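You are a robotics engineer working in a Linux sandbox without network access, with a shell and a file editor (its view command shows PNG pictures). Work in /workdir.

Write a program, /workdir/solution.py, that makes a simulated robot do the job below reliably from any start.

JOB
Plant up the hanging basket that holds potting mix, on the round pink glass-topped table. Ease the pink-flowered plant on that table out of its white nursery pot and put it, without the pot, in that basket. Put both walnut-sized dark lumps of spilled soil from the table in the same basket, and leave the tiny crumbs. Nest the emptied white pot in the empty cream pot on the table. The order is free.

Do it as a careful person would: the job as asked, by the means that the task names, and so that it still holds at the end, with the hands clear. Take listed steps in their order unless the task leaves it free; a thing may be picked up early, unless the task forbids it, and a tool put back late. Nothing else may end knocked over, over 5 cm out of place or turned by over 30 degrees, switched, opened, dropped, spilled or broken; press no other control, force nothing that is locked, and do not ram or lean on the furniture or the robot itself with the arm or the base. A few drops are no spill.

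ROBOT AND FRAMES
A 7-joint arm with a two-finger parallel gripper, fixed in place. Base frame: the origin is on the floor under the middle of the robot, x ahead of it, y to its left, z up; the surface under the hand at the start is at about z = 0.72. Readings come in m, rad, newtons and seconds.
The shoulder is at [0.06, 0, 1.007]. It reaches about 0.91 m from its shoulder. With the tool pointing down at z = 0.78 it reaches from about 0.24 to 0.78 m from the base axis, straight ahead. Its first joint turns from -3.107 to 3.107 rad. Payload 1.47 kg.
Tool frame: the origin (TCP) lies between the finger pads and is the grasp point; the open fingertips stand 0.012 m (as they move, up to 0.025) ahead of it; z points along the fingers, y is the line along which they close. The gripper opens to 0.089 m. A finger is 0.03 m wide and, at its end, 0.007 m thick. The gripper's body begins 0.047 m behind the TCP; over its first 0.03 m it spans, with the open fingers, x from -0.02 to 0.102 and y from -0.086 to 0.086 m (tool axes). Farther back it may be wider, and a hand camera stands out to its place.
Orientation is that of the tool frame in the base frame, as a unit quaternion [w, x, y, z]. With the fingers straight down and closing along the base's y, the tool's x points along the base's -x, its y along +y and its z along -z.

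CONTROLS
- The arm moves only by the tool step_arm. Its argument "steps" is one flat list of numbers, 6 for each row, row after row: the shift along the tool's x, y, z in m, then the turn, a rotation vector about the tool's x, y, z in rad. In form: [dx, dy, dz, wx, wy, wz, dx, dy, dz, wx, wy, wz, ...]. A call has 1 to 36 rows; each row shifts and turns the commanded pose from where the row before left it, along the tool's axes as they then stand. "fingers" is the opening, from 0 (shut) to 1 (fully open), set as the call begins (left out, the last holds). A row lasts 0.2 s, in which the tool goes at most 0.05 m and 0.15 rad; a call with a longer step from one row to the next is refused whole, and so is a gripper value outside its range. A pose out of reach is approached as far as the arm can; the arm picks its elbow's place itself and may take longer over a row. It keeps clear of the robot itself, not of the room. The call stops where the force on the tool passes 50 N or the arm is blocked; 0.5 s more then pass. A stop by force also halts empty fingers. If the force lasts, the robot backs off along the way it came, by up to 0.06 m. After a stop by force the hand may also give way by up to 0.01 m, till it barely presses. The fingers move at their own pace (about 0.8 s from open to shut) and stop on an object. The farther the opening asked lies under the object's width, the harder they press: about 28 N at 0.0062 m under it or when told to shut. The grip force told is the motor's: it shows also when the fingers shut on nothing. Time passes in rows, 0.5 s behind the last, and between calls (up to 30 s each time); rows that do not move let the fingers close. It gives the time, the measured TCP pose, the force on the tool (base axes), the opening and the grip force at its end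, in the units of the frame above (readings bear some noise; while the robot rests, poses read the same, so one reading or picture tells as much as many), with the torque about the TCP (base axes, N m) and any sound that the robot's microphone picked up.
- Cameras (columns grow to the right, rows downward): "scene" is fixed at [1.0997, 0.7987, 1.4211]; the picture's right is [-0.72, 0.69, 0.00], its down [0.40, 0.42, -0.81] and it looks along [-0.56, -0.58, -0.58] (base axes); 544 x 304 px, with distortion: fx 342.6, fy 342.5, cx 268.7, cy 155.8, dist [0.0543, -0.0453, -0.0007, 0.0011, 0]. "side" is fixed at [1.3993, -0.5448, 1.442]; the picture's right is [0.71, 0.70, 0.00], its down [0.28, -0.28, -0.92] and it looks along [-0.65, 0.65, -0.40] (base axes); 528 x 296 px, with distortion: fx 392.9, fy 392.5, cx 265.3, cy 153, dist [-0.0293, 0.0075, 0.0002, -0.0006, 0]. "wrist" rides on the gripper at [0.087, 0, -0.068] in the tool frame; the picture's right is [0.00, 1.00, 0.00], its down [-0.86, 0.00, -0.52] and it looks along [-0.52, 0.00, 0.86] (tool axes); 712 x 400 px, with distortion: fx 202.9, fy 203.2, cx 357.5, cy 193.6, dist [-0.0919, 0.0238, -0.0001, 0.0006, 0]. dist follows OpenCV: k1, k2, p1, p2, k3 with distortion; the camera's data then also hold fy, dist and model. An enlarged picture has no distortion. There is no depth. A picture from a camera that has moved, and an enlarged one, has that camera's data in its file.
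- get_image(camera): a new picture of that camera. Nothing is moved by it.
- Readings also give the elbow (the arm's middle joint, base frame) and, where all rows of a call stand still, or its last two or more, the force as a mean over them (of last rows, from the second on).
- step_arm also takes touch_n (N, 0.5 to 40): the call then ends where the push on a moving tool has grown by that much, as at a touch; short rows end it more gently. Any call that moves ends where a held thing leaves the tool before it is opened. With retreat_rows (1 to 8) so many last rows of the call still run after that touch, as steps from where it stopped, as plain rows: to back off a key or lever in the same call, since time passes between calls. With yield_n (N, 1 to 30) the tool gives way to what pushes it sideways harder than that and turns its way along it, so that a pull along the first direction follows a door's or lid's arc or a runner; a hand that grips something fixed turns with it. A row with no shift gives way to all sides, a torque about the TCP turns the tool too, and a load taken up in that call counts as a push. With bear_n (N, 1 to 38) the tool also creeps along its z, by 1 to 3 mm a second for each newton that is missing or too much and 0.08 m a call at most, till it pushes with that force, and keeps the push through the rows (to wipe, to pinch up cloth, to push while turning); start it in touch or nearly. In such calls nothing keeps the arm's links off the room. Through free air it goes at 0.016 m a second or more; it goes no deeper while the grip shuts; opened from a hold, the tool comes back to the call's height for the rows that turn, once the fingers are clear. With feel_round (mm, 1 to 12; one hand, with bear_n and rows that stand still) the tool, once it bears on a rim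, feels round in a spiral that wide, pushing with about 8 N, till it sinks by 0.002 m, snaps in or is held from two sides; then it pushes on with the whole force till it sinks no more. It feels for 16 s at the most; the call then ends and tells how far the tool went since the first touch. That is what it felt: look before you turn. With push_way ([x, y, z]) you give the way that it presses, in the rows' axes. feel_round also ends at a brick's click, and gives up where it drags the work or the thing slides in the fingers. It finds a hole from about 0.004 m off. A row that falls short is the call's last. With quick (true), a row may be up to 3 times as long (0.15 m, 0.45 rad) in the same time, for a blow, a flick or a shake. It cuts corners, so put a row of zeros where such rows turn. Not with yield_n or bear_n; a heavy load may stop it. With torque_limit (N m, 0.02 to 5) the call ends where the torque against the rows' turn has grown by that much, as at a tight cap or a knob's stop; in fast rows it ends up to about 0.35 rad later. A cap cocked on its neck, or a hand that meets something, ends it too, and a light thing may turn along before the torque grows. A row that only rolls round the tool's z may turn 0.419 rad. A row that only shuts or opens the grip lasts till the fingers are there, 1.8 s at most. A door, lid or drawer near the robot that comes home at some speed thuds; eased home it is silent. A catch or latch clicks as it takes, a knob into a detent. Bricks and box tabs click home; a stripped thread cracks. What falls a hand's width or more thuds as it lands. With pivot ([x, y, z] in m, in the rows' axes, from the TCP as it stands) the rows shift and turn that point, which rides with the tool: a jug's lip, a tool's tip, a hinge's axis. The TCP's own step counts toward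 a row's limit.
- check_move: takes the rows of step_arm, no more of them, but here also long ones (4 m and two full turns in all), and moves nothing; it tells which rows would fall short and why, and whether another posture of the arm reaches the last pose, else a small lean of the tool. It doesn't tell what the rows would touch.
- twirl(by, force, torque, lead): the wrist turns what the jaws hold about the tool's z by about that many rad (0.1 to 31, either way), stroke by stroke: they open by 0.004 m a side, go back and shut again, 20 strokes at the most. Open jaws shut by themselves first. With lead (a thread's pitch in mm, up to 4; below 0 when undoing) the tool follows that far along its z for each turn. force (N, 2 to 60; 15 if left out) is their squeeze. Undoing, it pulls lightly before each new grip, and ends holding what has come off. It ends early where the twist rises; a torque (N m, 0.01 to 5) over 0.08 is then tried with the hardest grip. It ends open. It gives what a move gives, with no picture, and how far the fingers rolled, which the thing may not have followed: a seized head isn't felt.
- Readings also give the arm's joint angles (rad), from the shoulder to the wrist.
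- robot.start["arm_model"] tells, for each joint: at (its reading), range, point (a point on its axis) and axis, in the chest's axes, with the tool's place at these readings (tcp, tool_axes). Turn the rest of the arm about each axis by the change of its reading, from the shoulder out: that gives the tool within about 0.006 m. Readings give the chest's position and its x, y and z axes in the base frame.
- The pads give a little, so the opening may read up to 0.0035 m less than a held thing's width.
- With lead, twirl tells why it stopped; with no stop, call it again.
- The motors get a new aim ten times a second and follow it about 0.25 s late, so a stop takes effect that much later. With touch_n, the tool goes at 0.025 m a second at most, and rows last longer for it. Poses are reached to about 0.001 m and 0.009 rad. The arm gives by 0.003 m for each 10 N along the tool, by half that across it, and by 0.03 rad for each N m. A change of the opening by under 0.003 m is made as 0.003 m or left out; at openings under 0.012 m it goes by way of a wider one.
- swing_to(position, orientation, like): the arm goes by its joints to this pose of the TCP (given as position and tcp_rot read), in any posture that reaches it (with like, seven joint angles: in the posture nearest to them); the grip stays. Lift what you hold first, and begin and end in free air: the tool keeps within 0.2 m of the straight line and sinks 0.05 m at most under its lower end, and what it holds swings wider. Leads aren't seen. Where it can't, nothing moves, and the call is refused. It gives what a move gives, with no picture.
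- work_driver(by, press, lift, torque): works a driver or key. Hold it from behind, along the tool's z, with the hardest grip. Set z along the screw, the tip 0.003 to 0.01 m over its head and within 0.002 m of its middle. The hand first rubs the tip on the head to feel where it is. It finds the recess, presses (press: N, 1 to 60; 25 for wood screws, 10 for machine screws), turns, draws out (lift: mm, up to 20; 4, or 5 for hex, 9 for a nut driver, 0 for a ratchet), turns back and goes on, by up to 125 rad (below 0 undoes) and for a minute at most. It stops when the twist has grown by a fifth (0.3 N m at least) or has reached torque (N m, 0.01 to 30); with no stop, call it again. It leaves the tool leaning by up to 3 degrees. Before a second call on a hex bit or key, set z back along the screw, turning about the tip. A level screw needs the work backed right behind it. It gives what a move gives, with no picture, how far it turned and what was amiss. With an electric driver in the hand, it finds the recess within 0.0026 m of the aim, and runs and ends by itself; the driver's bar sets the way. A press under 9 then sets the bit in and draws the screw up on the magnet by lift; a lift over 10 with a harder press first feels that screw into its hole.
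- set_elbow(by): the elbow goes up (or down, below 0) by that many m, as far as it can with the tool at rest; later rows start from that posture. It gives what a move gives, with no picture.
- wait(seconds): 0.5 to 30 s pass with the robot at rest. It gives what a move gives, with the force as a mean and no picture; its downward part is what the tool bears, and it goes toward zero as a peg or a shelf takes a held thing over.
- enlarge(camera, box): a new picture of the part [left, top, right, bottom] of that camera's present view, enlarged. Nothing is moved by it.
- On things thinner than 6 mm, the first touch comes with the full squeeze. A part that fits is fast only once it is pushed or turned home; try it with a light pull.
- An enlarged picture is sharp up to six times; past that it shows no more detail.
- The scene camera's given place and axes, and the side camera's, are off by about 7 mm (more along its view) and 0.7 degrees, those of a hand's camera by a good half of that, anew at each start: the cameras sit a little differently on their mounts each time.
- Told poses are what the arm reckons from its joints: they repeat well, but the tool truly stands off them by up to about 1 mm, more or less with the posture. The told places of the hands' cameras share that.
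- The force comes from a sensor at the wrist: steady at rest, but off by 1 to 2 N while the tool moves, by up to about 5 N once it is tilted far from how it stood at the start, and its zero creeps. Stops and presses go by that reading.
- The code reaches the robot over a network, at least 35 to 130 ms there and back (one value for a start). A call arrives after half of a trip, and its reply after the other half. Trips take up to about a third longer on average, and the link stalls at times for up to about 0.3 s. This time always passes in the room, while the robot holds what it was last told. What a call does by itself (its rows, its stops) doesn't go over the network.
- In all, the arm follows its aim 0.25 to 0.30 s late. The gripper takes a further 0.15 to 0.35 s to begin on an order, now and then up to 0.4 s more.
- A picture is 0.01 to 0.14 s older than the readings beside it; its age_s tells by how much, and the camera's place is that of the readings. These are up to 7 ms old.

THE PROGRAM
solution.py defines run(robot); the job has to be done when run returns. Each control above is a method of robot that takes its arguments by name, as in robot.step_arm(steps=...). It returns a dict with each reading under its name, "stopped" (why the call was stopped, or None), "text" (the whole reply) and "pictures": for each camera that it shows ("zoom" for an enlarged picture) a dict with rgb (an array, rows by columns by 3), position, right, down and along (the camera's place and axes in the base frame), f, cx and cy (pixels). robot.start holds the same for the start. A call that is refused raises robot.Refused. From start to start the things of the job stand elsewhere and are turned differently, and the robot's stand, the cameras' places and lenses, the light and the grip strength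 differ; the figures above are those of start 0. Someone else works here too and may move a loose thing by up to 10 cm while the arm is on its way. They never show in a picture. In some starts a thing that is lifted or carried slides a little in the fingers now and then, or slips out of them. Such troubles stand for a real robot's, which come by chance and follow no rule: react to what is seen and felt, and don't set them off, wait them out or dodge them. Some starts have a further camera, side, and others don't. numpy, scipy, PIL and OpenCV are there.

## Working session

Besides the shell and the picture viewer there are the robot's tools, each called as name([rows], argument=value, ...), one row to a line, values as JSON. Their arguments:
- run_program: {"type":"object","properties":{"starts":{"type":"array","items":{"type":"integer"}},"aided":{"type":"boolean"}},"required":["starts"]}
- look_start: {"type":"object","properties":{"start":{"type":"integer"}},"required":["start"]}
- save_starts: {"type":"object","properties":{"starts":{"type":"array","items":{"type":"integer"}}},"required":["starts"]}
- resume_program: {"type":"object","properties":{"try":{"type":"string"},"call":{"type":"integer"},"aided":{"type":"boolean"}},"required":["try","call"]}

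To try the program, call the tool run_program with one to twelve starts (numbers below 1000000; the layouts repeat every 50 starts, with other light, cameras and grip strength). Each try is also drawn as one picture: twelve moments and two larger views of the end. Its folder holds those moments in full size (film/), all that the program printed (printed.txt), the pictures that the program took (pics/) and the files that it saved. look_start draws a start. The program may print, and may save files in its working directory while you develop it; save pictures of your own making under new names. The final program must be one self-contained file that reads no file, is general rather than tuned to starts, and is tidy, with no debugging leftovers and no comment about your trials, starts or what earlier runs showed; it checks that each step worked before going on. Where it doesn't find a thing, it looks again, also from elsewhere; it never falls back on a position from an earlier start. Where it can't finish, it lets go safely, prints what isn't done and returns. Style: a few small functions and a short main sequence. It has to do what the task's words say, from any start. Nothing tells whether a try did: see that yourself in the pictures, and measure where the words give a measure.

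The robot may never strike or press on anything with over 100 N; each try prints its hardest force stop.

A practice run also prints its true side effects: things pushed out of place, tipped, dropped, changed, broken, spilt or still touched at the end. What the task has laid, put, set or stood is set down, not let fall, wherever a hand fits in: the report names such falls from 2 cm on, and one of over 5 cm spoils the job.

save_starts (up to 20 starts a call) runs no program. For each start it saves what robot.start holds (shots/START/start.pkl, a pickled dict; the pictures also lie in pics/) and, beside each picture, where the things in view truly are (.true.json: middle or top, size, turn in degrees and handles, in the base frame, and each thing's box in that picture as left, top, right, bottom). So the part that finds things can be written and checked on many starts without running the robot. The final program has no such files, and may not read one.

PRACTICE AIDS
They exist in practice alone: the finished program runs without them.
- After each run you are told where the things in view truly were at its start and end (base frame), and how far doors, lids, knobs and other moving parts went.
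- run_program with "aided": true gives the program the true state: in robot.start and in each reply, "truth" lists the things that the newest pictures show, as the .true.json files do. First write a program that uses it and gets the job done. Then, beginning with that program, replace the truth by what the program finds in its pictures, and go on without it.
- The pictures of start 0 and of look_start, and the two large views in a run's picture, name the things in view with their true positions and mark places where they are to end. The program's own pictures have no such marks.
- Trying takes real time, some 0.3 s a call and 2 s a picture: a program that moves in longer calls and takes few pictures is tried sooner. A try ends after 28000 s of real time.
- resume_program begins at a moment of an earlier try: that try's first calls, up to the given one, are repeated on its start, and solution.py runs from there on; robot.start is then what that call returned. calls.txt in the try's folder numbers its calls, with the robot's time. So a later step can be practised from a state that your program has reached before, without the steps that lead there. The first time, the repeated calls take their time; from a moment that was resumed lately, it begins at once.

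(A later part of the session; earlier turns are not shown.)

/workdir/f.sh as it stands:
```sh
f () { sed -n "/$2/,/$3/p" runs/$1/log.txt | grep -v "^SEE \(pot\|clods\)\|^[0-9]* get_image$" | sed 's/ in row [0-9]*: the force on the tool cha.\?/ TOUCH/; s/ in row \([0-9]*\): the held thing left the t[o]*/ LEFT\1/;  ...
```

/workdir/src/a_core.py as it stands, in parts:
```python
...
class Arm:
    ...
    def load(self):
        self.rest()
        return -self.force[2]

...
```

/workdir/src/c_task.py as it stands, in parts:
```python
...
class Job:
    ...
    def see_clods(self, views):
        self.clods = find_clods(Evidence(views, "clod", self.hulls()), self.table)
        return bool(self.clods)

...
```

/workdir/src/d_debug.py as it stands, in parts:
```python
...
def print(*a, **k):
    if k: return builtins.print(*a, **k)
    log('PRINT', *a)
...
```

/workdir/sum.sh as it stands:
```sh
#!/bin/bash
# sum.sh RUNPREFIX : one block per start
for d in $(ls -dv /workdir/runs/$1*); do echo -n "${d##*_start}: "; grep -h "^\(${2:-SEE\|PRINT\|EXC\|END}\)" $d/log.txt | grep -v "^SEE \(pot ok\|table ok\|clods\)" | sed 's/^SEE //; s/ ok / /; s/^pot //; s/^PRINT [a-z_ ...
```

run_program(starts=[31,32,33,34,35,36,37,2], aided=true)

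```text
start 31: the program ran to its end; ended at 340 s after 193 calls; force stops 0; side effects: none; picture: runs/103_start31/film.png
truly, at the start (base frame, m): pink calibrachoa plant middle [0.413, 0.229, 0.776], turned -45.0 degrees; planted hanging basket middle [0.679, 0.45, 0.798], turned -35.0 degrees; soil clod middle [0.417, 0.072, 0.737], turned 52.0 degrees; soil clod middle [0.562, 0.168, 0.732], turned -128.0 degrees; pink calibrachoa nursery pot middle [0.413, 0.229, 0.781], turned -165.0 degrees; spare nursery pot middle [0.707, 0.128, 0.781], turned -45.0 degrees; plant food jar lid middle [0.395, 0.464, 0.88], turned -39.0 degrees; plant label middle [0.417, 0.444, 0.89], turned 51.0 degrees; pink calibrachoa shoots middle [0.411, 0.292, 0.901], turned to 0.2 degrees (shut 0.0, open -50.0); pink calibrachoa shoots middle [0.343, 0.237, 0.874], turned to 0.2 degrees (shut 0.0, open -50.0); pink calibrachoa shoots middle [0.473, 0.225, 0.904], turned to 0.1 degrees (shut 0.0, open -50.0); pink calibrachoa shoots middle [0.419, 0.167, 0.896], turned to 0.1 degrees (shut 0.0, open -50.0); plant food jar middle [0.395, 0.464, 0.803], turned -39.0 degrees
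truly, at the end (base frame, m): pink calibrachoa plant middle [0.699, 0.558, 0.843], turned -32.0 degrees; planted hanging basket middle [0.679, 0.45, 0.798], turned -35.0 degrees; soil clod middle [0.604, 0.452, 0.807], turned -138.0 degrees; soil clod middle [0.603, 0.482, 0.793], turned 23.0 degrees; pink calibrachoa nursery pot middle [0.705, 0.133, 0.818], turned 165.0 degrees; spare nursery pot middle [0.705, 0.133, 0.781], turned -44.0 degrees; plant label middle [0.417, 0.444, 0.89], turned 51.0 degrees; plant food jar lid middle [0.395, 0.464, 0.88], turned -39.0 degrees; pink calibrachoa shoots middle [0.644, 0.592, 0.944], turned to 0.9 degrees (shut 0.0, open -50.0); pink calibrachoa shoots middle [0.737, 0.55, 0.972], turned to -0.5 degrees (shut 0.0, open -50.0); plant food jar middle [0.395, 0.464, 0.803], turned -39.0 degrees; pink calibrachoa shoots middle [0.702, 0.664, 0.933], turned to 1.3 degrees (shut 0.0, open -50.0); basket hanger cord middle [0.498, 0.462, 0.723]; pink calibrachoa shoots middle [0.778, 0.613, 0.946], turned to 0.8 degrees (shut 0.0, open -50.0); basket hanger hook middle [0.481, 0.545, 0.723], turned 15.0 degrees; soil crumb middle [0.339, 0.375, 0.724], turned -45.0 degrees
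truly, parts that move: pink calibrachoa shoots turns from 0 (shut) to -50 (open) degrees: 0.2 at the start, 0.2 to 0.2 on the way, 0.2 at the end; pink calibrachoa shoots turns from 0 (shut) to -50 (open) degrees: 0.2 at the start, 0.2 to 0.2 on the way, 0.2 at the end; pink calibrachoa shoots turns from 0 (shut) to -50 (open) degrees: 0.1 at the start, 0.1 to 0.1 on the way, 0.1 at the end; pink calibrachoa shoots turns from 0 (shut) to -50 (open) degrees: 0.1 at the start, 0.1 to 0.1 on the way, 0.1 at the end; pink calibrachoa shoots turns from 0 (shut) to -50 (open) degrees: -8.2 at the start, -8.2 to -8.2 on the way, -8.2 at the end; pink calibrachoa shoots turns from 0 (shut) to -50 (open) degrees: 0.1 at the start, 0.1 to 0.1 on the way, 0.1 at the end; pink calibrachoa shoots turns from 0 (shut) to -50 (open) degrees: 0.2 at the start, 0.2 to 0.2 on the way, 0.2 at the end; pink calibrachoa shoots turns from 0 (shut) to -50 (open) degrees: 0.2 at the start, 0.2 to 0.2 on the way, 0.2 at the end

start 32: the program ran to its end; ended at 376 s after 205 calls; force stops 0; side effects: none; picture: runs/103_start32/film.png
truly, at the start (base frame, m): pink calibrachoa plant middle [0.413, 0.158, 0.776], turned -45.0 degrees; planted hanging basket middle [0.679, 0.379, 0.798], turned -35.0 degrees; soil clod middle [0.461, -0.002, 0.736], turned 84.0 degrees; soil clod middle [0.616, -0.016, 0.732], turned -16.0 degrees; pink calibrachoa nursery pot middle [0.413, 0.158, 0.781], turned -165.0 degrees; spare nursery pot middle [0.707, 0.057, 0.781], turned -45.0 degrees; pink calibrachoa shoots middle [0.412, 0.221, 0.901], turned to 0.2 degrees (shut 0.0, open -50.0); plant label middle [0.417, 0.374, 0.89], turned 51.0 degrees; pink calibrachoa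 shoots middle [0.473, 0.154, 0.904], turned to 0.1 degrees (shut 0.0, open -50.0); pink calibrachoa shoots middle [0.343, 0.167, 0.874], turned to 0.2 degrees (shut 0.0, open -50.0); plant food jar lid middle [0.395, 0.393, 0.88], turned -39.0 degrees; pink calibrachoa shoots middle [0.419, 0.096, 0.896], turned to 0.1 degrees (shut 0.0, open -50.0); plant food jar middle [0.395, 0.393, 0.803], turned -39.0 degrees
truly, at the end (base frame, m): pink calibrachoa plant middle [0.727, 0.484, 0.85], turned -56.0 degrees; planted hanging basket middle [0.679, 0.38, 0.798], turned -35.0 degrees; soil clod middle [0.602, 0.39, 0.807], turned 151.0 degrees; soil clod middle [0.602, 0.417, 0.79], turned 118.0 degrees; pink calibrachoa nursery pot middle [0.706, 0.055, 0.817], turned 174.0 degrees; spare nursery pot middle [0.706, 0.055, 0.781], turned -43.0 degrees; pink calibrachoa shoots middle [0.75, 0.469, 0.982], turned to -0.7 degrees (shut 0.0, open -50.0); plant label middle [0.417, 0.374, 0.89], turned 51.0 degrees; plant food jar lid middle [0.395, 0.393, 0.88], turned -39.0 degrees; pink calibrachoa shoots middle [0.691, 0.544, 0.951], turned to -6.6 degrees (shut 0.0, open -50.0); pink calibrachoa shoots middle [0.815, 0.509, 0.957], turned to 0.9 degrees (shut 0.0, open -50.0); plant food jar middle [0.395, 0.393, 0.803], turned -39.0 degrees; pink calibrachoa shoots middle [0.766, 0.586, 0.937], turned to 1.6 degrees (shut 0.0, open -50.0); basket hanger hook middle [0.481, 0.474, 0.723], turned 15.0 degrees
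truly, parts that move: pink calibrachoa shoots turns from 0 (shut) to -50 (open) degrees: 0.2 at the start, 0.2 to 0.2 on the way, 0.2 at the end; pink calibrachoa shoots turns from 0 (shut) to -50 (open) degrees: 0.1 at the start, 0.1 to 0.1 on the way, 0.1 at the end; pink calibrachoa shoots turns from 0 (shut) to -50 (open) degrees: 0.2 at the start, 0.2 to 0.2 on the way, 0.2 at the end; pink calibrachoa shoots turns from 0 (shut) to -50 (open) degrees: 0.1 at the start, 0.1 to 0.1 on the way, 0.1 at the end; pink calibrachoa shoots turns from 0 (shut) to -50 (open) degrees: -9.3 at the start, -9.3 to -9.3 on the way, -9.3 at the end; pink calibrachoa shoots turns from 0 (shut) to -50 (open) degrees: 0.2 at the start, 0.2 to 0.2 on the way, 0.2 at the end; pink calibrachoa shoots turns from 0 (shut) to -50 (open) degrees: 0.1 at the start, 0.1 to 0.1 on the way, 0.1 at the end; pink calibrachoa shoots turns from 0 (shut) to -50 (open) degrees: 0.2 at the start, 0.2 to 0.2 on the way, 0.2 at the end

start 33: the program ran to its end; ended at 365 s after 201 calls; force stops 0; side effects: none; picture: runs/103_start33/film.png
truly, at the start (base frame, m): pink calibrachoa plant middle [0.378, 0.193, 0.776], turned -45.0 degrees; planted hanging basket middle [0.643, 0.415, 0.798], turned -35.0 degrees; soil clod middle [0.609, 0.022, 0.736], turned -41.0 degrees; soil clod middle [0.47, 0.102, 0.732], turned 151.0 degrees; pink calibrachoa nursery pot middle [0.378, 0.193, 0.781], turned -165.0 degrees; spare nursery pot middle [0.672, 0.092, 0.781], turned -45.0 degrees; pink calibrachoa shoots middle [0.383, 0.132, 0.896], turned to 0.1 degrees (shut 0.0, open -50.0); pink calibrachoa shoots middle [0.438, 0.189, 0.904], turned to 0.1 degrees (shut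 0.0, open -50.0); pink calibrachoa shoots middle [0.376, 0.256, 0.901], turned to 0.2 degrees (shut 0.0, open -50.0); pink calibrachoa shoots middle [0.307, 0.202, 0.874], turned to 0.2 degrees (shut 0.0, open -50.0); plant label middle [0.382, 0.409, 0.89], turned 51.0 degrees; plant food jar lid middle [0.36, 0.428, 0.88], turned -39.0 degrees
truly, at the end (base frame, m): pink calibrachoa plant middle [0.676, 0.513, 0.851], turned -64.0 degrees; planted hanging basket middle [0.645, 0.417, 0.798], turned -35.0 degrees; soil clod middle [0.564, 0.445, 0.803], turned 52.0 degrees; soil clod middle [0.572, 0.415, 0.805], turned 178.0 degrees; pink calibrachoa nursery pot middle [0.677, 0.094, 0.818], turned 167.0 degrees; spare nursery pot middle [0.677, 0.095, 0.781], turned -46.0 degrees; pink calibrachoa shoots middle [0.676, 0.468, 0.977], turned to -0.3 degrees (shut 0.0, open -50.0); pink calibrachoa shoots middle [0.626, 0.556, 0.952], turned to -0.9 degrees (shut 0.0, open -50.0); plant label middle [0.382, 0.409, 0.89], turned 51.0 degrees; plant food jar lid middle [0.36, 0.428, 0.88], turned -39.0 degrees; pink calibrachoa shoots middle [0.748, 0.504, 0.972], turned to 0.7 degrees (shut 0.0, open -50.0); pink calibrachoa shoots middle [0.711, 0.588, 0.964], turned to 1.0 degrees (shut 0.0, open -50.0); plant food jar middle [0.36, 0.428, 0.803], turned -39.0 degrees; basket hanger cord middle [0.462, 0.427, 0.723]; basket hanger hook middle [0.445, 0.509, 0.723], turned 15.0 degrees; soil crumb middle [0.345, 0.252, 0.725], turned -47.0 degrees
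truly, parts that move: pink calibrachoa shoots turns from 0 (shut) to -50 (open) degrees: 0.1 at the start, 0.1 to 0.1 on the way, 0.1 at the end; pink calibrachoa shoots turns from 0 (shut) to -50 (open) degrees: 0.1 at the start, 0.1 to 0.1 on the way, 0.1 at the end; pink calibrachoa shoots turns from 0 (shut) to -50 (open) degrees: 0.2 at the start, 0.2 to 0.2 on the way, 0.2 at the end; pink calibrachoa shoots turns from 0 (shut) to -50 (open) degrees: 0.2 at the start, 0.2 to 0.2 on the way, 0.2 at the end; green begonia shoots turns from 0 (shut) to -50 (open) degrees: 0 at the start, 0 to 0 on the way, 0 at the end; green begonia shoots turns from 0 (shut) to -50 (open) degrees: 0 at the start, 0 to 0 on the way, 0 at the end; green begonia shoots turns from 0 (shut) to -50 (open) degrees: 0 at the start, 0 to 0 on the way, 0 at the end; pink calibrachoa shoots turns from 0 (shut) to -50 (open) degrees: 0.1 at the start, 0.1 to 0.1 on the way, 0.1 at the end

start 34: the program ran to its end; ended at 361 s after 201 calls; force stops 0; side effects: none; picture: runs/103_start34/film.png
truly, at the start (base frame, m): pink calibrachoa plant middle [0.449, 0.193, 0.776], turned -45.0 degrees; planted hanging basket middle [0.714, 0.415, 0.798], turned -35.0 degrees; soil clod middle [0.559, 0.05, 0.736], turned 139.0 degrees; soil clod middle [0.59, 0.123, 0.732], turned 10.0 degrees; pink calibrachoa nursery pot middle [0.448, 0.193, 0.781], turned -165.0 degrees; spare nursery pot middle [0.742, 0.092, 0.781], turned -45.0 degrees; plant label middle [0.452, 0.409, 0.89], turned 51.0 degrees; plant food jar lid middle [0.43, 0.428, 0.88], turned -39.0 degrees; pink calibrachoa shoots middle [0.447, 0.256, 0.901], turned to 0.2 degrees (shut 0.0,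 open -50.0); pink calibrachoa shoots middle [0.378, 0.202, 0.874], turned to 0.2 degrees (shut 0.0, open -50.0); pink calibrachoa shoots middle [0.509, 0.189, 0.904], turned to 0.1 degrees (shut 0.0, open -50.0); plant food jar middle [0.43, 0.428, 0.803], turned -39.0 degrees; pink calibrachoa shoots middle [0.454, 0.132, 0.896], turned to 0.1 degrees (shut 0.0, open -50.0); basket hanger cord middle [0.533, 0.427, 0.723]; basket hanger hook middle [0.516, 0.51, 0.723], turned 15.0 degrees
truly, at the end (base frame, m): pink calibrachoa plant middle [0.749, 0.511, 0.846], turned -58.0 degrees; planted hanging basket middle [0.715, 0.415, 0.798], turned -35.0 degrees; soil clod middle [0.64, 0.446, 0.801], turned 149.0 degrees; soil clod middle [0.641, 0.394, 0.813], turned -4.0 degrees; pink calibrachoa nursery pot middle [0.739, 0.089, 0.818], turned 175.0 degrees; spare nursery pot middle [0.739, 0.089, 0.781], turned -43.0 degrees; plant label middle [0.452, 0.409, 0.89], turned 51.0 degrees; plant food jar lid middle [0.43, 0.428, 0.88], turned -39.0 degrees; pink calibrachoa shoots middle [0.755, 0.476, 0.976], turned to -0.4 degrees (shut 0.0, open -50.0); pink calibrachoa shoots middle [0.7, 0.556, 0.949], turned to -5.7 degrees (shut 0.0, open -50.0); plant food jar middle [0.43, 0.428, 0.803], turned -39.0 degrees; pink calibrachoa shoots middle [0.823, 0.517, 0.966], turned to 0.7 degrees (shut 0.0, open -50.0); pink calibrachoa shoots middle [0.777, 0.597, 0.953], turned to 0.8 degrees (shut 0.0, open -50.0); basket hanger cord middle [0.533, 0.427, 0.723]; basket hanger hook middle [0.516, 0.51, 0.723], turned 15.0 degrees; soil crumb middle [0.417, 0.255, 0.725], turned -45.0 degrees
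truly, parts that move: pink calibrachoa shoots turns from 0 (shut) to -50 (open) degrees: 0.2 at the start, 0.2 to 0.2 on the way, 0.2 at the end; pink calibrachoa shoots turns from 0 (shut) to -50 (open) degrees: 0.2 at the start, 0.2 to 0.2 on the way, 0.2 at the end; pink calibrachoa shoots turns from 0 (shut) to -50 (open) degrees: 0.1 at the start, 0.1 to 0.1 on the way, 0.1 at the end; pink calibrachoa shoots turns from 0 (shut) to -50 (open) degrees: 0.1 at the start, 0.1 to 0.1 on the way, 0.1 at the end; pink calibrachoa shoots turns from 0 (shut) to -50 (open) degrees: 0.1 at the start, 0.1 to 0.1 on the way, 0.1 at the end; pink calibrachoa shoots turns from 0 (shut) to -50 (open) degrees: 0.1 at the start, 0.1 to 0.1 on the way, 0.1 at the end; pink calibrachoa shoots turns from 0 (shut) to -50 (open) degrees: 0.2 at the start, 0.2 to 0.2 on the way, 0.2 at the end; pink calibrachoa shoots turns from 0 (shut) to -50 (open) degrees: 0.2 at the start, 0.2 to 0.2 on the way, 0.2 at the end

start 35: the program ran to its end; ended at 369 s after 213 calls; force stops 0; side effects: none; picture: runs/103_start35/film.png
truly, at the start (base frame, m): pink calibrachoa plant middle [0.378, 0.264, 0.776], turned -45.0 degrees; planted hanging basket middle [0.643, 0.485, 0.798], turned -35.0 degrees; soil clod middle [0.456, 0.144, 0.736], turned -145.0 degrees; soil clod middle [0.558, 0.068, 0.732], turned 134.0 degrees; pink calibrachoa nursery pot middle [0.378, 0.264, 0.781], turned -165.0 degrees; spare nursery pot middle [0.672, 0.163, 0.781], turned -45.0 degrees; pink calibrachoa shoots middle [0.383, 0.202, 0.896], turned to 0.1 degrees (shut 0.0, open -50.0); pink calibrachoa shoots middle [0.438, 0.26, 0.904], turned to 0.1 degrees (shut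 0.0, open -50.0)
truly, at the end (base frame, m): pink calibrachoa plant middle [0.671, 0.588, 0.85], turned -54.0 degrees; planted hanging basket middle [0.643, 0.485, 0.798], turned -35.0 degrees; soil clod middle [0.579, 0.485, 0.815], turned 38.0 degrees; soil clod middle [0.568, 0.517, 0.798], turned -23.0 degrees; pink calibrachoa nursery pot middle [0.671, 0.163, 0.818], turned 172.0 degrees; spare nursery pot middle [0.671, 0.163, 0.781], turned -45.0 degrees; plant label middle [0.382, 0.48, 0.89], turned 51.0 degrees; plant food jar lid middle [0.36, 0.499, 0.88], turned -39.0 degrees; pink calibrachoa shoots middle [0.682, 0.556, 0.98], turned to -0.4 degrees (shut 0.0, open -50.0); pink calibrachoa shoots middle [0.62, 0.632, 0.953], turned to -4.8 degrees (shut 0.0, open -50.0); plant food jar middle [0.36, 0.499, 0.803], turned -39.0 degrees; pink calibrachoa shoots middle [0.746, 0.603, 0.969], turned to 0.8 degrees (shut 0.0, open -50.0); pink calibrachoa shoots middle [0.694, 0.678, 0.954], turned to 1.0 degrees (shut 0.0, open -50.0); basket hanger cord middle [0.462, 0.498, 0.723]; basket hanger hook middle [0.445, 0.58, 0.723], turned 15.0 degrees; soil crumb middle [0.304, 0.411, 0.724], turned -45.0 degrees
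truly, parts that move: pink calibrachoa shoots turns from 0 (shut) to -50 (open) degrees: 0.1 at the start, 0.1 to 0.1 on the way, 0.1 at the end; pink calibrachoa shoots turns from 0 (shut) to -50 (open) degrees: 0.1 at the start, 0.1 to 0.1 on the way, 0.1 at the end; pink calibrachoa shoots turns from 0 (shut) to -50 (open) degrees: 0.2 at the start, 0.2 to 0.2 on the way, 0.2 at the end; pink calibrachoa shoots turns from 0 (shut) to -50 (open) degrees: 0.2 at the start, 0.2 to 0.2 on the way, 0.2 at the end; pink calibrachoa shoots turns from 0 (shut) to -50 (open) degrees: 0.2 at the start, 0.2 to 0.2 on the way, 0.2 at the end; pink calibrachoa shoots turns from 0 (shut) to -50 (open) degrees: 0.2 at the start, 0.2 to 0.2 on the way, 0.2 at the end; pink calibrachoa shoots turns from 0 (shut) to -50 (open) degrees: 1.1 at the start, 1.1 to 1.1 on the way, 1.1 at the end; pink calibrachoa shoots turns from 0 (shut) to -50 (open) degrees: 0.2 at the start, 0.2 to 0.2 on the way, 0.2 at the end

start 36: the program ran to its end; ended at 363 s after 202 calls; force stops 0; side effects: none; picture: runs/103_start36/film.png
truly, at the start (base frame, m): pink calibrachoa plant middle [0.378, 0.193, 0.776], turned -45.0 degrees; planted hanging basket middle [0.643, 0.415, 0.798], turned -35.0 degrees; soil clod middle [0.404, 0.049, 0.736], turned -166.0 degrees; soil clod middle [0.546, 0.142, 0.732], turned -136.0 degrees; pink calibrachoa nursery pot middle [0.378, 0.193, 0.781], turned -165.0 degrees; spare nursery pot middle [0.672, 0.092, 0.781], turned -45.0 degrees; plant food jar lid middle [0.36, 0.428, 0.88], turned -39.0 degrees; plant label middle [0.382, 0.409, 0.89], turned 51.0 degrees; pink calibrachoa shoots middle [0.376, 0.256, 0.901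], turned to 0.2 degrees (shut 0.0, open -50.0); pink calibrachoa shoots middle [0.307, 0.202, 0.874], turned to 0.2 degrees (shut 0.0, open -50.0); plant food jar middle [0.36, 0.428, 0.803], turned -39.0 degrees; pink calibrachoa shoots middle [0.438, 0.189, 0.904], turned to 0.1 degrees (shut 0.0, open -50.0); pink calibrachoa shoots middle [0.383, 0.132, 0.896], turned to 0.1 degrees (shut 0.0, open -50.0)
truly, at the end (base frame, m): pink calibrachoa plant middle [0.682, 0.524, 0.846], turned -53.0 degrees; planted hanging basket middle [0.642, 0.418, 0.798], turned -37.0 degrees; soil clod middle [0.582, 0.399, 0.819], turned -24.0 degrees; soil clod middle [0.562, 0.455, 0.794], turned 33.0 degrees; pink calibrachoa nursery pot middle [0.673, 0.091, 0.818], turned 173.0 degrees; spare nursery pot middle [0.673, 0.091, 0.781], turned -43.0 degrees; plant label middle [0.382, 0.409, 0.89], turned 51.0 degrees; plant food jar lid middle [0.36, 0.428, 0.88], turned -39.0 degrees; pink calibrachoa shoots middle [0.65, 0.58, 0.949], turned to -3.1 degrees (shut 0.0, open -50.0); pink calibrachoa shoots middle [0.718, 0.507, 0.975], turned to -0.6 degrees (shut 0.0, open -50.0); plant food jar middle [0.36, 0.428, 0.803], turned -39.0 degrees; pink calibrachoa shoots middle [0.779, 0.55, 0.946], turned to 0.8 degrees (shut 0.0, open -50.0); pink calibrachoa shoots middle [0.726, 0.625, 0.932], turned to 1.5 degrees (shut 0.0, open -50.0); basket hanger cord middle [0.462, 0.427, 0.723]; basket hanger hook middle [0.445, 0.509, 0.723], turned 15.0 degrees; soil crumb middle [0.346, 0.255, 0.725], turned -45.0 degrees
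truly, parts that move: pink calibrachoa shoots turns from 0 (shut) to -50 (open) degrees: 0.2 at the start, 0.2 to 0.2 on the way, 0.2 at the end; pink calibrachoa shoots turns from 0 (shut) to -50 (open) degrees: 0.2 at the start, 0.2 to 0.2 on the way, 0.2 at the end; pink calibrachoa shoots turns from 0 (shut) to -50 (open) degrees: 0.1 at the start, 0.1 to 0.1 on the way, 0.1 at the end; pink calibrachoa shoots turns from 0 (shut) to -50 (open) degrees: 0.1 at the start, 0.1 to 0.1 on the way, 0.1 at the end; pink calibrachoa shoots turns from 0 (shut) to -50 (open) degrees: -7.6 at the start, -7.6 to -7.6 on the way, -7.6 at the end; pink calibrachoa shoots turns from 0 (shut) to -50 (open) degrees: 0.1 at the start, 0.1 to 0.1 on the way, 0.1 at the end; pink calibrachoa shoots turns from 0 (shut) to -50 (open) degrees: 0.2 at the start, 0.2 to 0.2 on the way, 0.2 at the end; pink calibrachoa shoots turns from 0 (shut) to -50 (open) degrees: 0.2 at the start, 0.2 to 0.2 on the way, 0.2 at the end

start 37: the program ran to its end; ended at 292 s after 226 calls; force stops 0; side effects: none; picture: runs/103_start37/film.png
truly, at the start (base frame, m): planted hanging basket middle [0.312, 0.698, 0.798], turned 10.0 degrees; soil clod middle [0.501, 0.286, 0.738], turned -172.0 degrees; soil clod middle [0.5, 0.398, 0.732], turned -9.0 degrees; pink calibrachoa nursery pot middle [0.281, 0.354, 0.781], turned -120.0 degrees; spare nursery pot middle [0.56, 0.49, 0.781], turned 0.0 degrees; plant label middle [0.131, 0.509, 0.89], turned 96.0 degrees; plant food jar lid middle [0.102, 0.507, 0.88], turned 6.0 degrees; pink calibrachoa shoots middle [0.235, 0.397, 0.901], turned to 0.2 degrees (shut 0.0, open -50.0); pink calibrachoa shoots middle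 [0.326, 0.394, 0.904], turned to 0.1 degrees (shut 0.0, open -50.0); pink calibrachoa shoots middle [0.225, 0.31, 0.874], turned to 0.2 degrees (shut 0.0, open -50.0); pink calibrachoa shoots middle [0.328, 0.314, 0.896], turned to 0.1 degrees (shut 0.0, open -50.0); plant food jar middle [0.102, 0.507, 0.803], turned 6.0 degrees
truly, at the end (base frame, m): planted hanging basket middle [0.312, 0.698, 0.798], turned 10.0 degrees; soil clod middle [0.247, 0.656, 0.788], turned -107.0 degrees; soil clod middle [0.252, 0.632, 0.819], turned 21.0 degrees; pink calibrachoa nursery pot middle [0.281, 0.354, 0.781], turned -120.0 degrees; spare nursery pot middle [0.57, 0.587, 0.781], turned -1.0 degrees; pink calibrachoa shoots middle [0.328, 0.39, 0.904], turned to 0.2 degrees (shut 0.0, open -50.0); pink calibrachoa shoots middle [0.328, 0.31, 0.894], turned to 1.5 degrees (shut 0.0, open -50.0); pink calibrachoa shoots middle [0.237, 0.398, 0.901], turned to 0.2 degrees (shut 0.0, open -50.0); pink calibrachoa shoots middle [0.223, 0.312, 0.874], turned to 0.2 degrees (shut 0.0, open -50.0); plant label middle [0.131, 0.509, 0.89], turned 96.0 degrees; plant food jar lid middle [0.102, 0.507, 0.88], turned 6.0 degrees; plant food jar middle [0.102, 0.507, 0.803], turned 6.0 degrees
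truly, parts that move: pink calibrachoa shoots turns from 0 (shut) to -50 (open) degrees: 0.2 at the start, 0.2 to 0.2 on the way, 0.2 at the end; pink calibrachoa shoots turns from 0 (shut) to -50 (open) degrees: 0.1 at the start, 0.1 to 0.1 on the way, 0.1 at the end; pink calibrachoa shoots turns from 0 (shut) to -50 (open) degrees: 0.2 at the start, 0.2 to 0.2 on the way, 0.2 at the end; pink calibrachoa shoots turns from 0 (shut) to -50 (open) degrees: 0.1 at the start, 0.1 to 0.1 on the way, 0.1 at the end; pink calibrachoa shoots turns from 0 (shut) to -50 (open) degrees: 0.2 at the start, 0.2 to 0.2 on the way, 0.2 at the end; pink calibrachoa shoots turns from 0 (shut) to -50 (open) degrees: 1.5 at the start, 1.5 to 1.5 on the way, 1.5 at the end; pink calibrachoa shoots turns from 0 (shut) to -50 (open) degrees: 0.2 at the start, 0.2 to 0.2 on the way, 0.2 at the end; pink calibrachoa shoots turns from 0 (shut) to -50 (open) degrees: 0.2 at the start, 0.2 to 0.2 on the way, 0.2 at the end

start 2: the program ran to its end; ended at 398 s after 243 calls; force stops 0; side effects: none; picture: runs/103_start2/film.png
truly, at the start (base frame, m): pink calibrachoa plant middle [0.413, 0.158, 0.776], turned -45.0 degrees; planted hanging basket middle [0.679, 0.379, 0.798], turned -35.0 degrees; soil clod middle [0.689, 0.007, 0.736], turned 60.0 degrees; soil clod middle [0.577, -0.034, 0.732], turned 152.0 degrees; pink calibrachoa nursery pot middle [0.413, 0.158, 0.781], turned -165.0 degrees; spare nursery pot middle [0.559, 0.088, 0.781], turned 139.0 degrees; pink calibrachoa shoots middle [0.419, 0.096, 0.896], turned to 0.1 degrees (shut 0.0, open -50.0); pink calibrachoa shoots middle [0.473, 0.154, 0.904], turned to 0.1 degrees (shut 0.0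, open -50.0); pink calibrachoa shoots middle [0.343, 0.167, 0.874], turned to 0.2 degrees (shut 0.0, open -50.0); pink calibrachoa shoots middle [0.412, 0.221, 0.901], turned to 0.2 degrees (shut 0.0, open -50.0)
truly, at the end (base frame, m): pink calibrachoa plant middle [0.721, 0.472, 0.847], turned -64.0 degrees; planted hanging basket middle [0.679, 0.379, 0.798], turned -35.0 degrees; soil clod middle [0.602, 0.395, 0.797], turned 16.0 degrees; soil clod middle [0.598, 0.366, 0.812], turned 174.0 degrees; pink calibrachoa nursery pot middle [0.555, 0.085, 0.817], turned 162.0 degrees; spare nursery pot middle [0.555, 0.085, 0.781], turned 135.0 degrees; plant label middle [0.417, 0.374, 0.89], turned 51.0 degrees; plant food jar lid middle [0.395, 0.393, 0.88], turned -39.0 degrees; pink calibrachoa shoots middle [0.73, 0.415, 0.968], turned to -0.2 degrees (shut 0.0, open -50.0); soil crumb middle [0.381, 0.217, 0.725], turned -47.0 degrees; soil crumb middle [0.341, 0.168, 0.725], turned -45.0 degrees; plant food jar middle [0.395, 0.393, 0.803], turned -39.0 degrees; soil crumb middle [0.322, 0.209, 0.724], turned -45.0 degrees; pink calibrachoa shoots middle [0.677, 0.505, 0.954], turned to -0.1 degrees (shut 0.0, open -50.0); soil crumb middle [0.326, 0.242, 0.724], turned -45.0 degrees; soil crumb middle [0.336, 0.272, 0.725], turned -45.0 degrees
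truly, parts that move: pink calibrachoa shoots turns from 0 (shut) to -50 (open) degrees: 0.1 at the start, 0.1 to 0.1 on the way, 0.1 at the end; pink calibrachoa shoots turns from 0 (shut) to -50 (open) degrees: 0.1 at the start, 0.1 to 0.1 on the way, 0.1 at the end; pink calibrachoa shoots turns from 0 (shut) to -50 (open) degrees: 0.2 at the start, 0.2 to 0.2 on the way, 0.2 at the end; pink calibrachoa shoots turns from 0 (shut) to -50 (open) degrees: 0.2 at the start, 0.2 to 0.2 on the way, 0.2 at the end; pink calibrachoa shoots turns from 0 (shut) to -50 (open) degrees: -8.5 at the start, -8.5 to -8.5 on the way, -8.5 at the end; pink calibrachoa shoots turns from 0 (shut) to -50 (open) degrees: 0.2 at the start, 0.2 to 0.2 on the way, 0.2 at the end; pink calibrachoa shoots turns from 0 (shut) to -50 (open) degrees: 0.1 at the start, 0.1 to 0.1 on the way, 0.1 at the end; pink calibrachoa shoots turns from 0 (shut) to -50 (open) degrees: 0.2 at the start, 0.2 to 0.2 on the way, 0.2 at the end
```

```bash
cd /workdir && ./sum.sh 103; . ./f.sh; f 103_start37 "PHASE grasp_potted" "PHASE grasp_potted" 24 190
```

```text
2: cl49 46x53 a-5|g33.3:37.6/15|cl41 41x46 a7|g32.2:36.4/16|pots (-3 -3) 0.40 0.55|ball (-2 -4 1) daz -1 tilt 69 branch 40/30 0.77|g79.8:81.6/16|planted  0.96 0.45|END tilt 10 [0.16 0.04 0.99]
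31: cl41 41x46 a11|g32.2:34.9/5|cl49 47x52 a-0|g33.5:38.2/9|pots (-3 -3) 0.38 0.16|ball (-4 -0 0) daz 1 tilt 67 branch 110/34 0.82|g79.8:82.4/17|planted  0.89 0.47|END tilt 25 [0.16 0.39 0.91]
32: cl41 41x45 a15|g32.1:35.5/10|cl49 46x53 a0|g33.3:36.7/12|pots (2 1) 0.40 0.57|ball (-1 0 1) daz 1 tilt 69 branch 30/24 0.79|ball (-1 0 1) daz 1 tilt 69 branch 35/24 0.63|g79.8:84.8/17|planted NO  0.82 0.40|planted  0.51|END tilt 25 [0.23 0.35 0.91]
33: cl49 47x53 a0|g40.8:45.5/11|cl41 40x44 a4|gap -2 grasp_clod|g32.1:36.8/10|gap -2 carry_clod|pots (0 -3) 0.45 0.20|ball (2 -2 1) daz 1 tilt 69 branch 30/23 0.76|ball (-0 -6 1) daz 3 tilt 69 branch 35/23 0.61|g79.8:83.2/17|planted  0.83 0.43|END tilt 10 [0.13 0.11 0.99]
34: cl49 46x52 a-1|g33.3:37.7/10|cl41 41x45 a7|gap 3 grasp_clod|g32.1:36.8/10|pots (0 2) 0.39 0.61|ball (-2 -0 1) daz 1 tilt 69 branch 30/23 0.77|ball (-2 -1 1) daz 1 tilt 69 branch 40/23 0.61|g79.8:83.5/17|planted  0.81 0.47|END tilt 13 [0.12 0.2  0.97]
35: cl41 41x45 a9|!the lump is no longer there|cl41 41x45 a14|g32.2:36.7/9|cl49 48x54 a-6|g33.6:37.6/9|pots (-2 0) 0.37 0.46|ball (-1 0 1) daz -1 tilt 68 branch 40/33 0.75|g79.8:82.8/16|planted  0.98 0.46|END tilt 15 [0.12 0.23 0.97]
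36: cl41 41x46 a11|g32.3:35.5/7|cl49 46x54 a4|g33.3:36.4/8|pots (1 -3) 0.43 0.21|ball (2 -3 1) daz 2 tilt 69 branch 110/27 0.72|ball (3 -2 1) daz 1 tilt 69 branch 35/27 0.75|g79.8:83.5/20|planted  0.97 0.39|END tilt 27 [0.31 0.33 0.89]
37: cl49 46x54 a6|g33.2:37.7/11|cl41 41x46 a10|g32.3:36.4/8|!the lump is no longer there|cl41 21x52 a52 t37|!there is no room for the hand|!the lump is no longer there|!the lump is no longer there|!the lump is no longer there|!the arm fell short|!the arm fell short|!the arm fell short|PRINT not done: both lumps of soil in the basket|PRINT not done: the plant in the basket|PRINT not done: the white pot in the cream pot|END tilt 0 [-0. -0.  1.]
PHASE grasp_potted
218 (467 338 1070) F-0,0,-1 w88.4/0 
219 (467 338 1048) F0,0,-0 w0.0/22 
220 (426 340 787) F1,1,-1 w0.0/22 
221 (426 340 788) F1,1,-0 w0.0/22 
223 (426 340 788) F1,1,-0 w0.0/22  out of reach, approached as far as the arm can=row 1 (row 1: the arm is stretched; short by 0.005 m and 0.0
PRINT unpot: the arm fell short
PHASE stand_clear
224 (426 340 788) F1,1,-1 w0.0/22  out of reach, approached as far as the arm can=row 1 (row 1: the arm is stretched; short by 0.012 m and 0.0
225 (425 338 1022) F1,1,-0 w0.0/23  cl41(252 632 819 t41 y21) out of reach, approached as far as the arm can=row 7 (row 7: the arm is stretched; short by 0.013 m and 0.0
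PRINT unpot: the arm fell short
PHASE stand_clear
226 (424 338 1045) F1,1,-0 w0.0/23  out of reach, approached as far as the arm can=row 2 (row 2: the arm is stretched; short by 0.024 m and 0.0
PRINT unpot: the arm fell short
PHASE stand_clear
PRINT not done: both lumps of soil in the basket
PRINT not done: the plant in the basket
PRINT not done: the white pot in the cream pot
END tilt 0 [-0. -0.  1.]
```

```bash
cd /workdir && grep -v "get_image$" runs/103_start37/log.txt | grep "^SEE\|^PRINT\|cr(\|^21[5-9]\|^22[0-4]" | sed 's/cl4[19]([^)]*)//g' | cut -c1-210 | head -50; grep -n "^223" -A1 runs/103_start37/calls.txt | cut -c1-300
```

```text
1 (203 575 1069) F0,0,-0 w88.7/0 j 1.3 -0.0 -1.4  bk(312 698 798 t0 y10)   pot(281 354 781 t0 y-120) cr(560 490 781 t0 y0) lab(131 509 890 t90 y96) jar(102 507 803 t0 y6)
SEE pot ok white(-5 -4) 0.29 0.25 0.33 0.47 0.09
SEE pot ok cream(4 -2) 0.73
SEE table ok T(344 520) B(-4 -0) ahead 101
SEE clods ok (-1 -3)
SEE cl49 46x54 a6
SEE g33.2:37.7/11
SEE clods NO 
SEE clods NO 
SEE clods NO 
SEE clods NO 
SEE clods NO 
SEE clods NO 
SEE clods NO 
SEE clods NO 
SEE clods NO 
SEE clods NO 
SEE clods NO 
SEE clods NO 
SEE clods NO 
SEE clods NO 
SEE clods ok (2 4)
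SEE cl41 41x46 a10
122 (496 397 808) F0,0,0 w62.6/0 j 0.8 0.0 0.8  cr(570 587 781 t0 y-1)
SEE g32.3:36.4/8
SEE clods ok (292 21)
PRINT gather_clod: the lump is no longer there
SEE clods ok (298 19)
SEE cl41 21x52 a52 t37
PRINT gather_clod: there is no room for the hand
SEE clods ok (290 26)
PRINT gather_clod: the lump is no longer there
SEE clods ok (290 34)
PRINT gather_clod: the lump is no longer there
SEE clods ok (294 21)
PRINT gather_clod: the lump is no longer there
SEE pot ok cream(2 1) 0.75
215 (206 580 1070) F-0,-0,-0 w88.4/0 j 1.3 0.1 -1.4 
216 (206 580 1070) F-0,0,-0 w88.4/0 j 1.3 0.1 -1.4 
SEE pot ok white(-4 -3) 0.48 0.10
218 (467 338 1070) F-0,0,-1 w88.4/0 j 0.7 -0.0 -2.4 
219 (467 338 1048) F0,0,-0 w0.0/22 j 0.7 -0.0 -2.4 
220 (426 340 787) F1,1,-1 w0.0/22 j 0.4 0.1 -1.5 
221 (426 340 788) F1,1,-0 w0.0/22 j 0.4 0.1 -1.6 
SEE pot ok white(-1 -1) 0.39
223 (426 340 788) F1,1,-0 w0.0/22 j 0.4 0.1 -1.6  out of reach, approached as far as the arm can=row 1 (row 1: the arm is stretched; short by 0.005 m and 0.0
PRINT unpot: the arm fell short
224 (426 340 788) F1,1,-1 w0.0/22 j 0.4 0.1 -1.6  out of reach, approached as far as the arm can=row 1 (row 1: the arm is stretched; short by 0.012 m and 0.0
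PRINT unpot: the arm fell short
PRINT unpot: the arm fell short
223:223 287.0 s step_arm
224-224 287.8 s step_arm
```

```bash
cd /workdir && cat vt.py | head -40; python3 - <<'EOF'
import pickle,glob,cv2,numpy as np
fs=sorted(glob.glob('/workdir/runs/103_start37/snap*see_clods.pkl'))
print([f[-22:] for f in fs[:8]])
ims=[pickle.load(open(f,'rb'))['pic']['rgb'] for f in fs[2:6]]
cv2.imwrite('/workdir/v1.png',np.vstack([np.hstack(ims[:2]),np.hstack(ims[2:])])[...,::-1])
EOF
```

```text
from tools import *
import time
exec(open('/workdir/src/a_core.py').read()+open('/workdir/src/b_view.py').read())
np.set_printoptions(precision=3,suppress=True,linewidth=200)
def tr(T,n): return [np.array(t['centre']) for t in T if t['name']==n]
def layout(n):
    T=truth(n); P=at_height(tr(T,'pink calibrachoa nursery pot')[0],TABLE); B=at_height(tr(T,'planted hanging basket')[0],TABLE)
    return dict(P=P,B=B,T=P+0.1795*heading(azimuth_of(B-P)-10.7),C=at_height(tr(T,'spare nursery pot')[0],TABLE),clods=tr(T,'soil clod'))
def mk(s,T): return View(s['pic']).classify(T,[placed(h,s['p'],s['R']) for h in hand_parts(s['width'])])
def paint(m): return np.dstack([np.clip(-m,0,1)*160,np.clip(m,0,1)*255,0*m]).astype(np.uint8)
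def draw(im,v,pts,c=(255,255,0)):
    h=cv2.convexHull(np.round(v.pixels(pts)*16).astype(np.int32)); cv2.polylines(im,[h],True,c,1,cv2.LINE_AA,4); return im
def layout(n):
    T=truth(n); P=at_height(tr(T,'pink calibrachoa nursery pot')[0],TABLE); B=at_height(tr(T,'planted hanging basket')[0],TABLE)
    return dict(P=P,B=B,T=P+0.1825*heading(azimuth_of(B-P)-14.75),C=at_height(tr(T,'spare nursery pot')[0],TABLE),clods=tr(T,'soil clod'))
def ball_truth(TT):
    c=tr(TT,'pink calibrachoa plant')[0]; sh=[t for t in TT if t['name']=='pink calibrachoa shoots']; ax=[np.array(t['axis']) for t in sh]
    A=unit(max((np.cross(x,y) for x in ax for y in ax),key=np.linalg.norm)); A*=np.sign(A@(np.array(sh[0]['pivot'])-c))
    t=min(sh,key=lambda t:(np.array(t['centre'])-c)@A); d=np.array(t['pivot'])-c
    e=unit(np.cross(t['axis'],A)); br=turn(A,20)@(e*np.sign(e@d)); top=unit(UP-A*A[2])
    return c-0.0525*A,leaning(azimuth_of(A),np.degrees(np.arccos(A[2]))),np.degrees(np.arctan2(br@np.cross(top,A),br@top)),br
['7/snap03_see_clods.pkl', '7/snap04_see_clods.pkl', '7/snap07_see_clods.pkl', '7/snap08_see_clods.pkl', '7/snap09_see_clods.pkl', '7/snap10_see_clods.pkl', '7/snap11_see_clods.pkl', '7/snap12_see_clods.pkl']
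```

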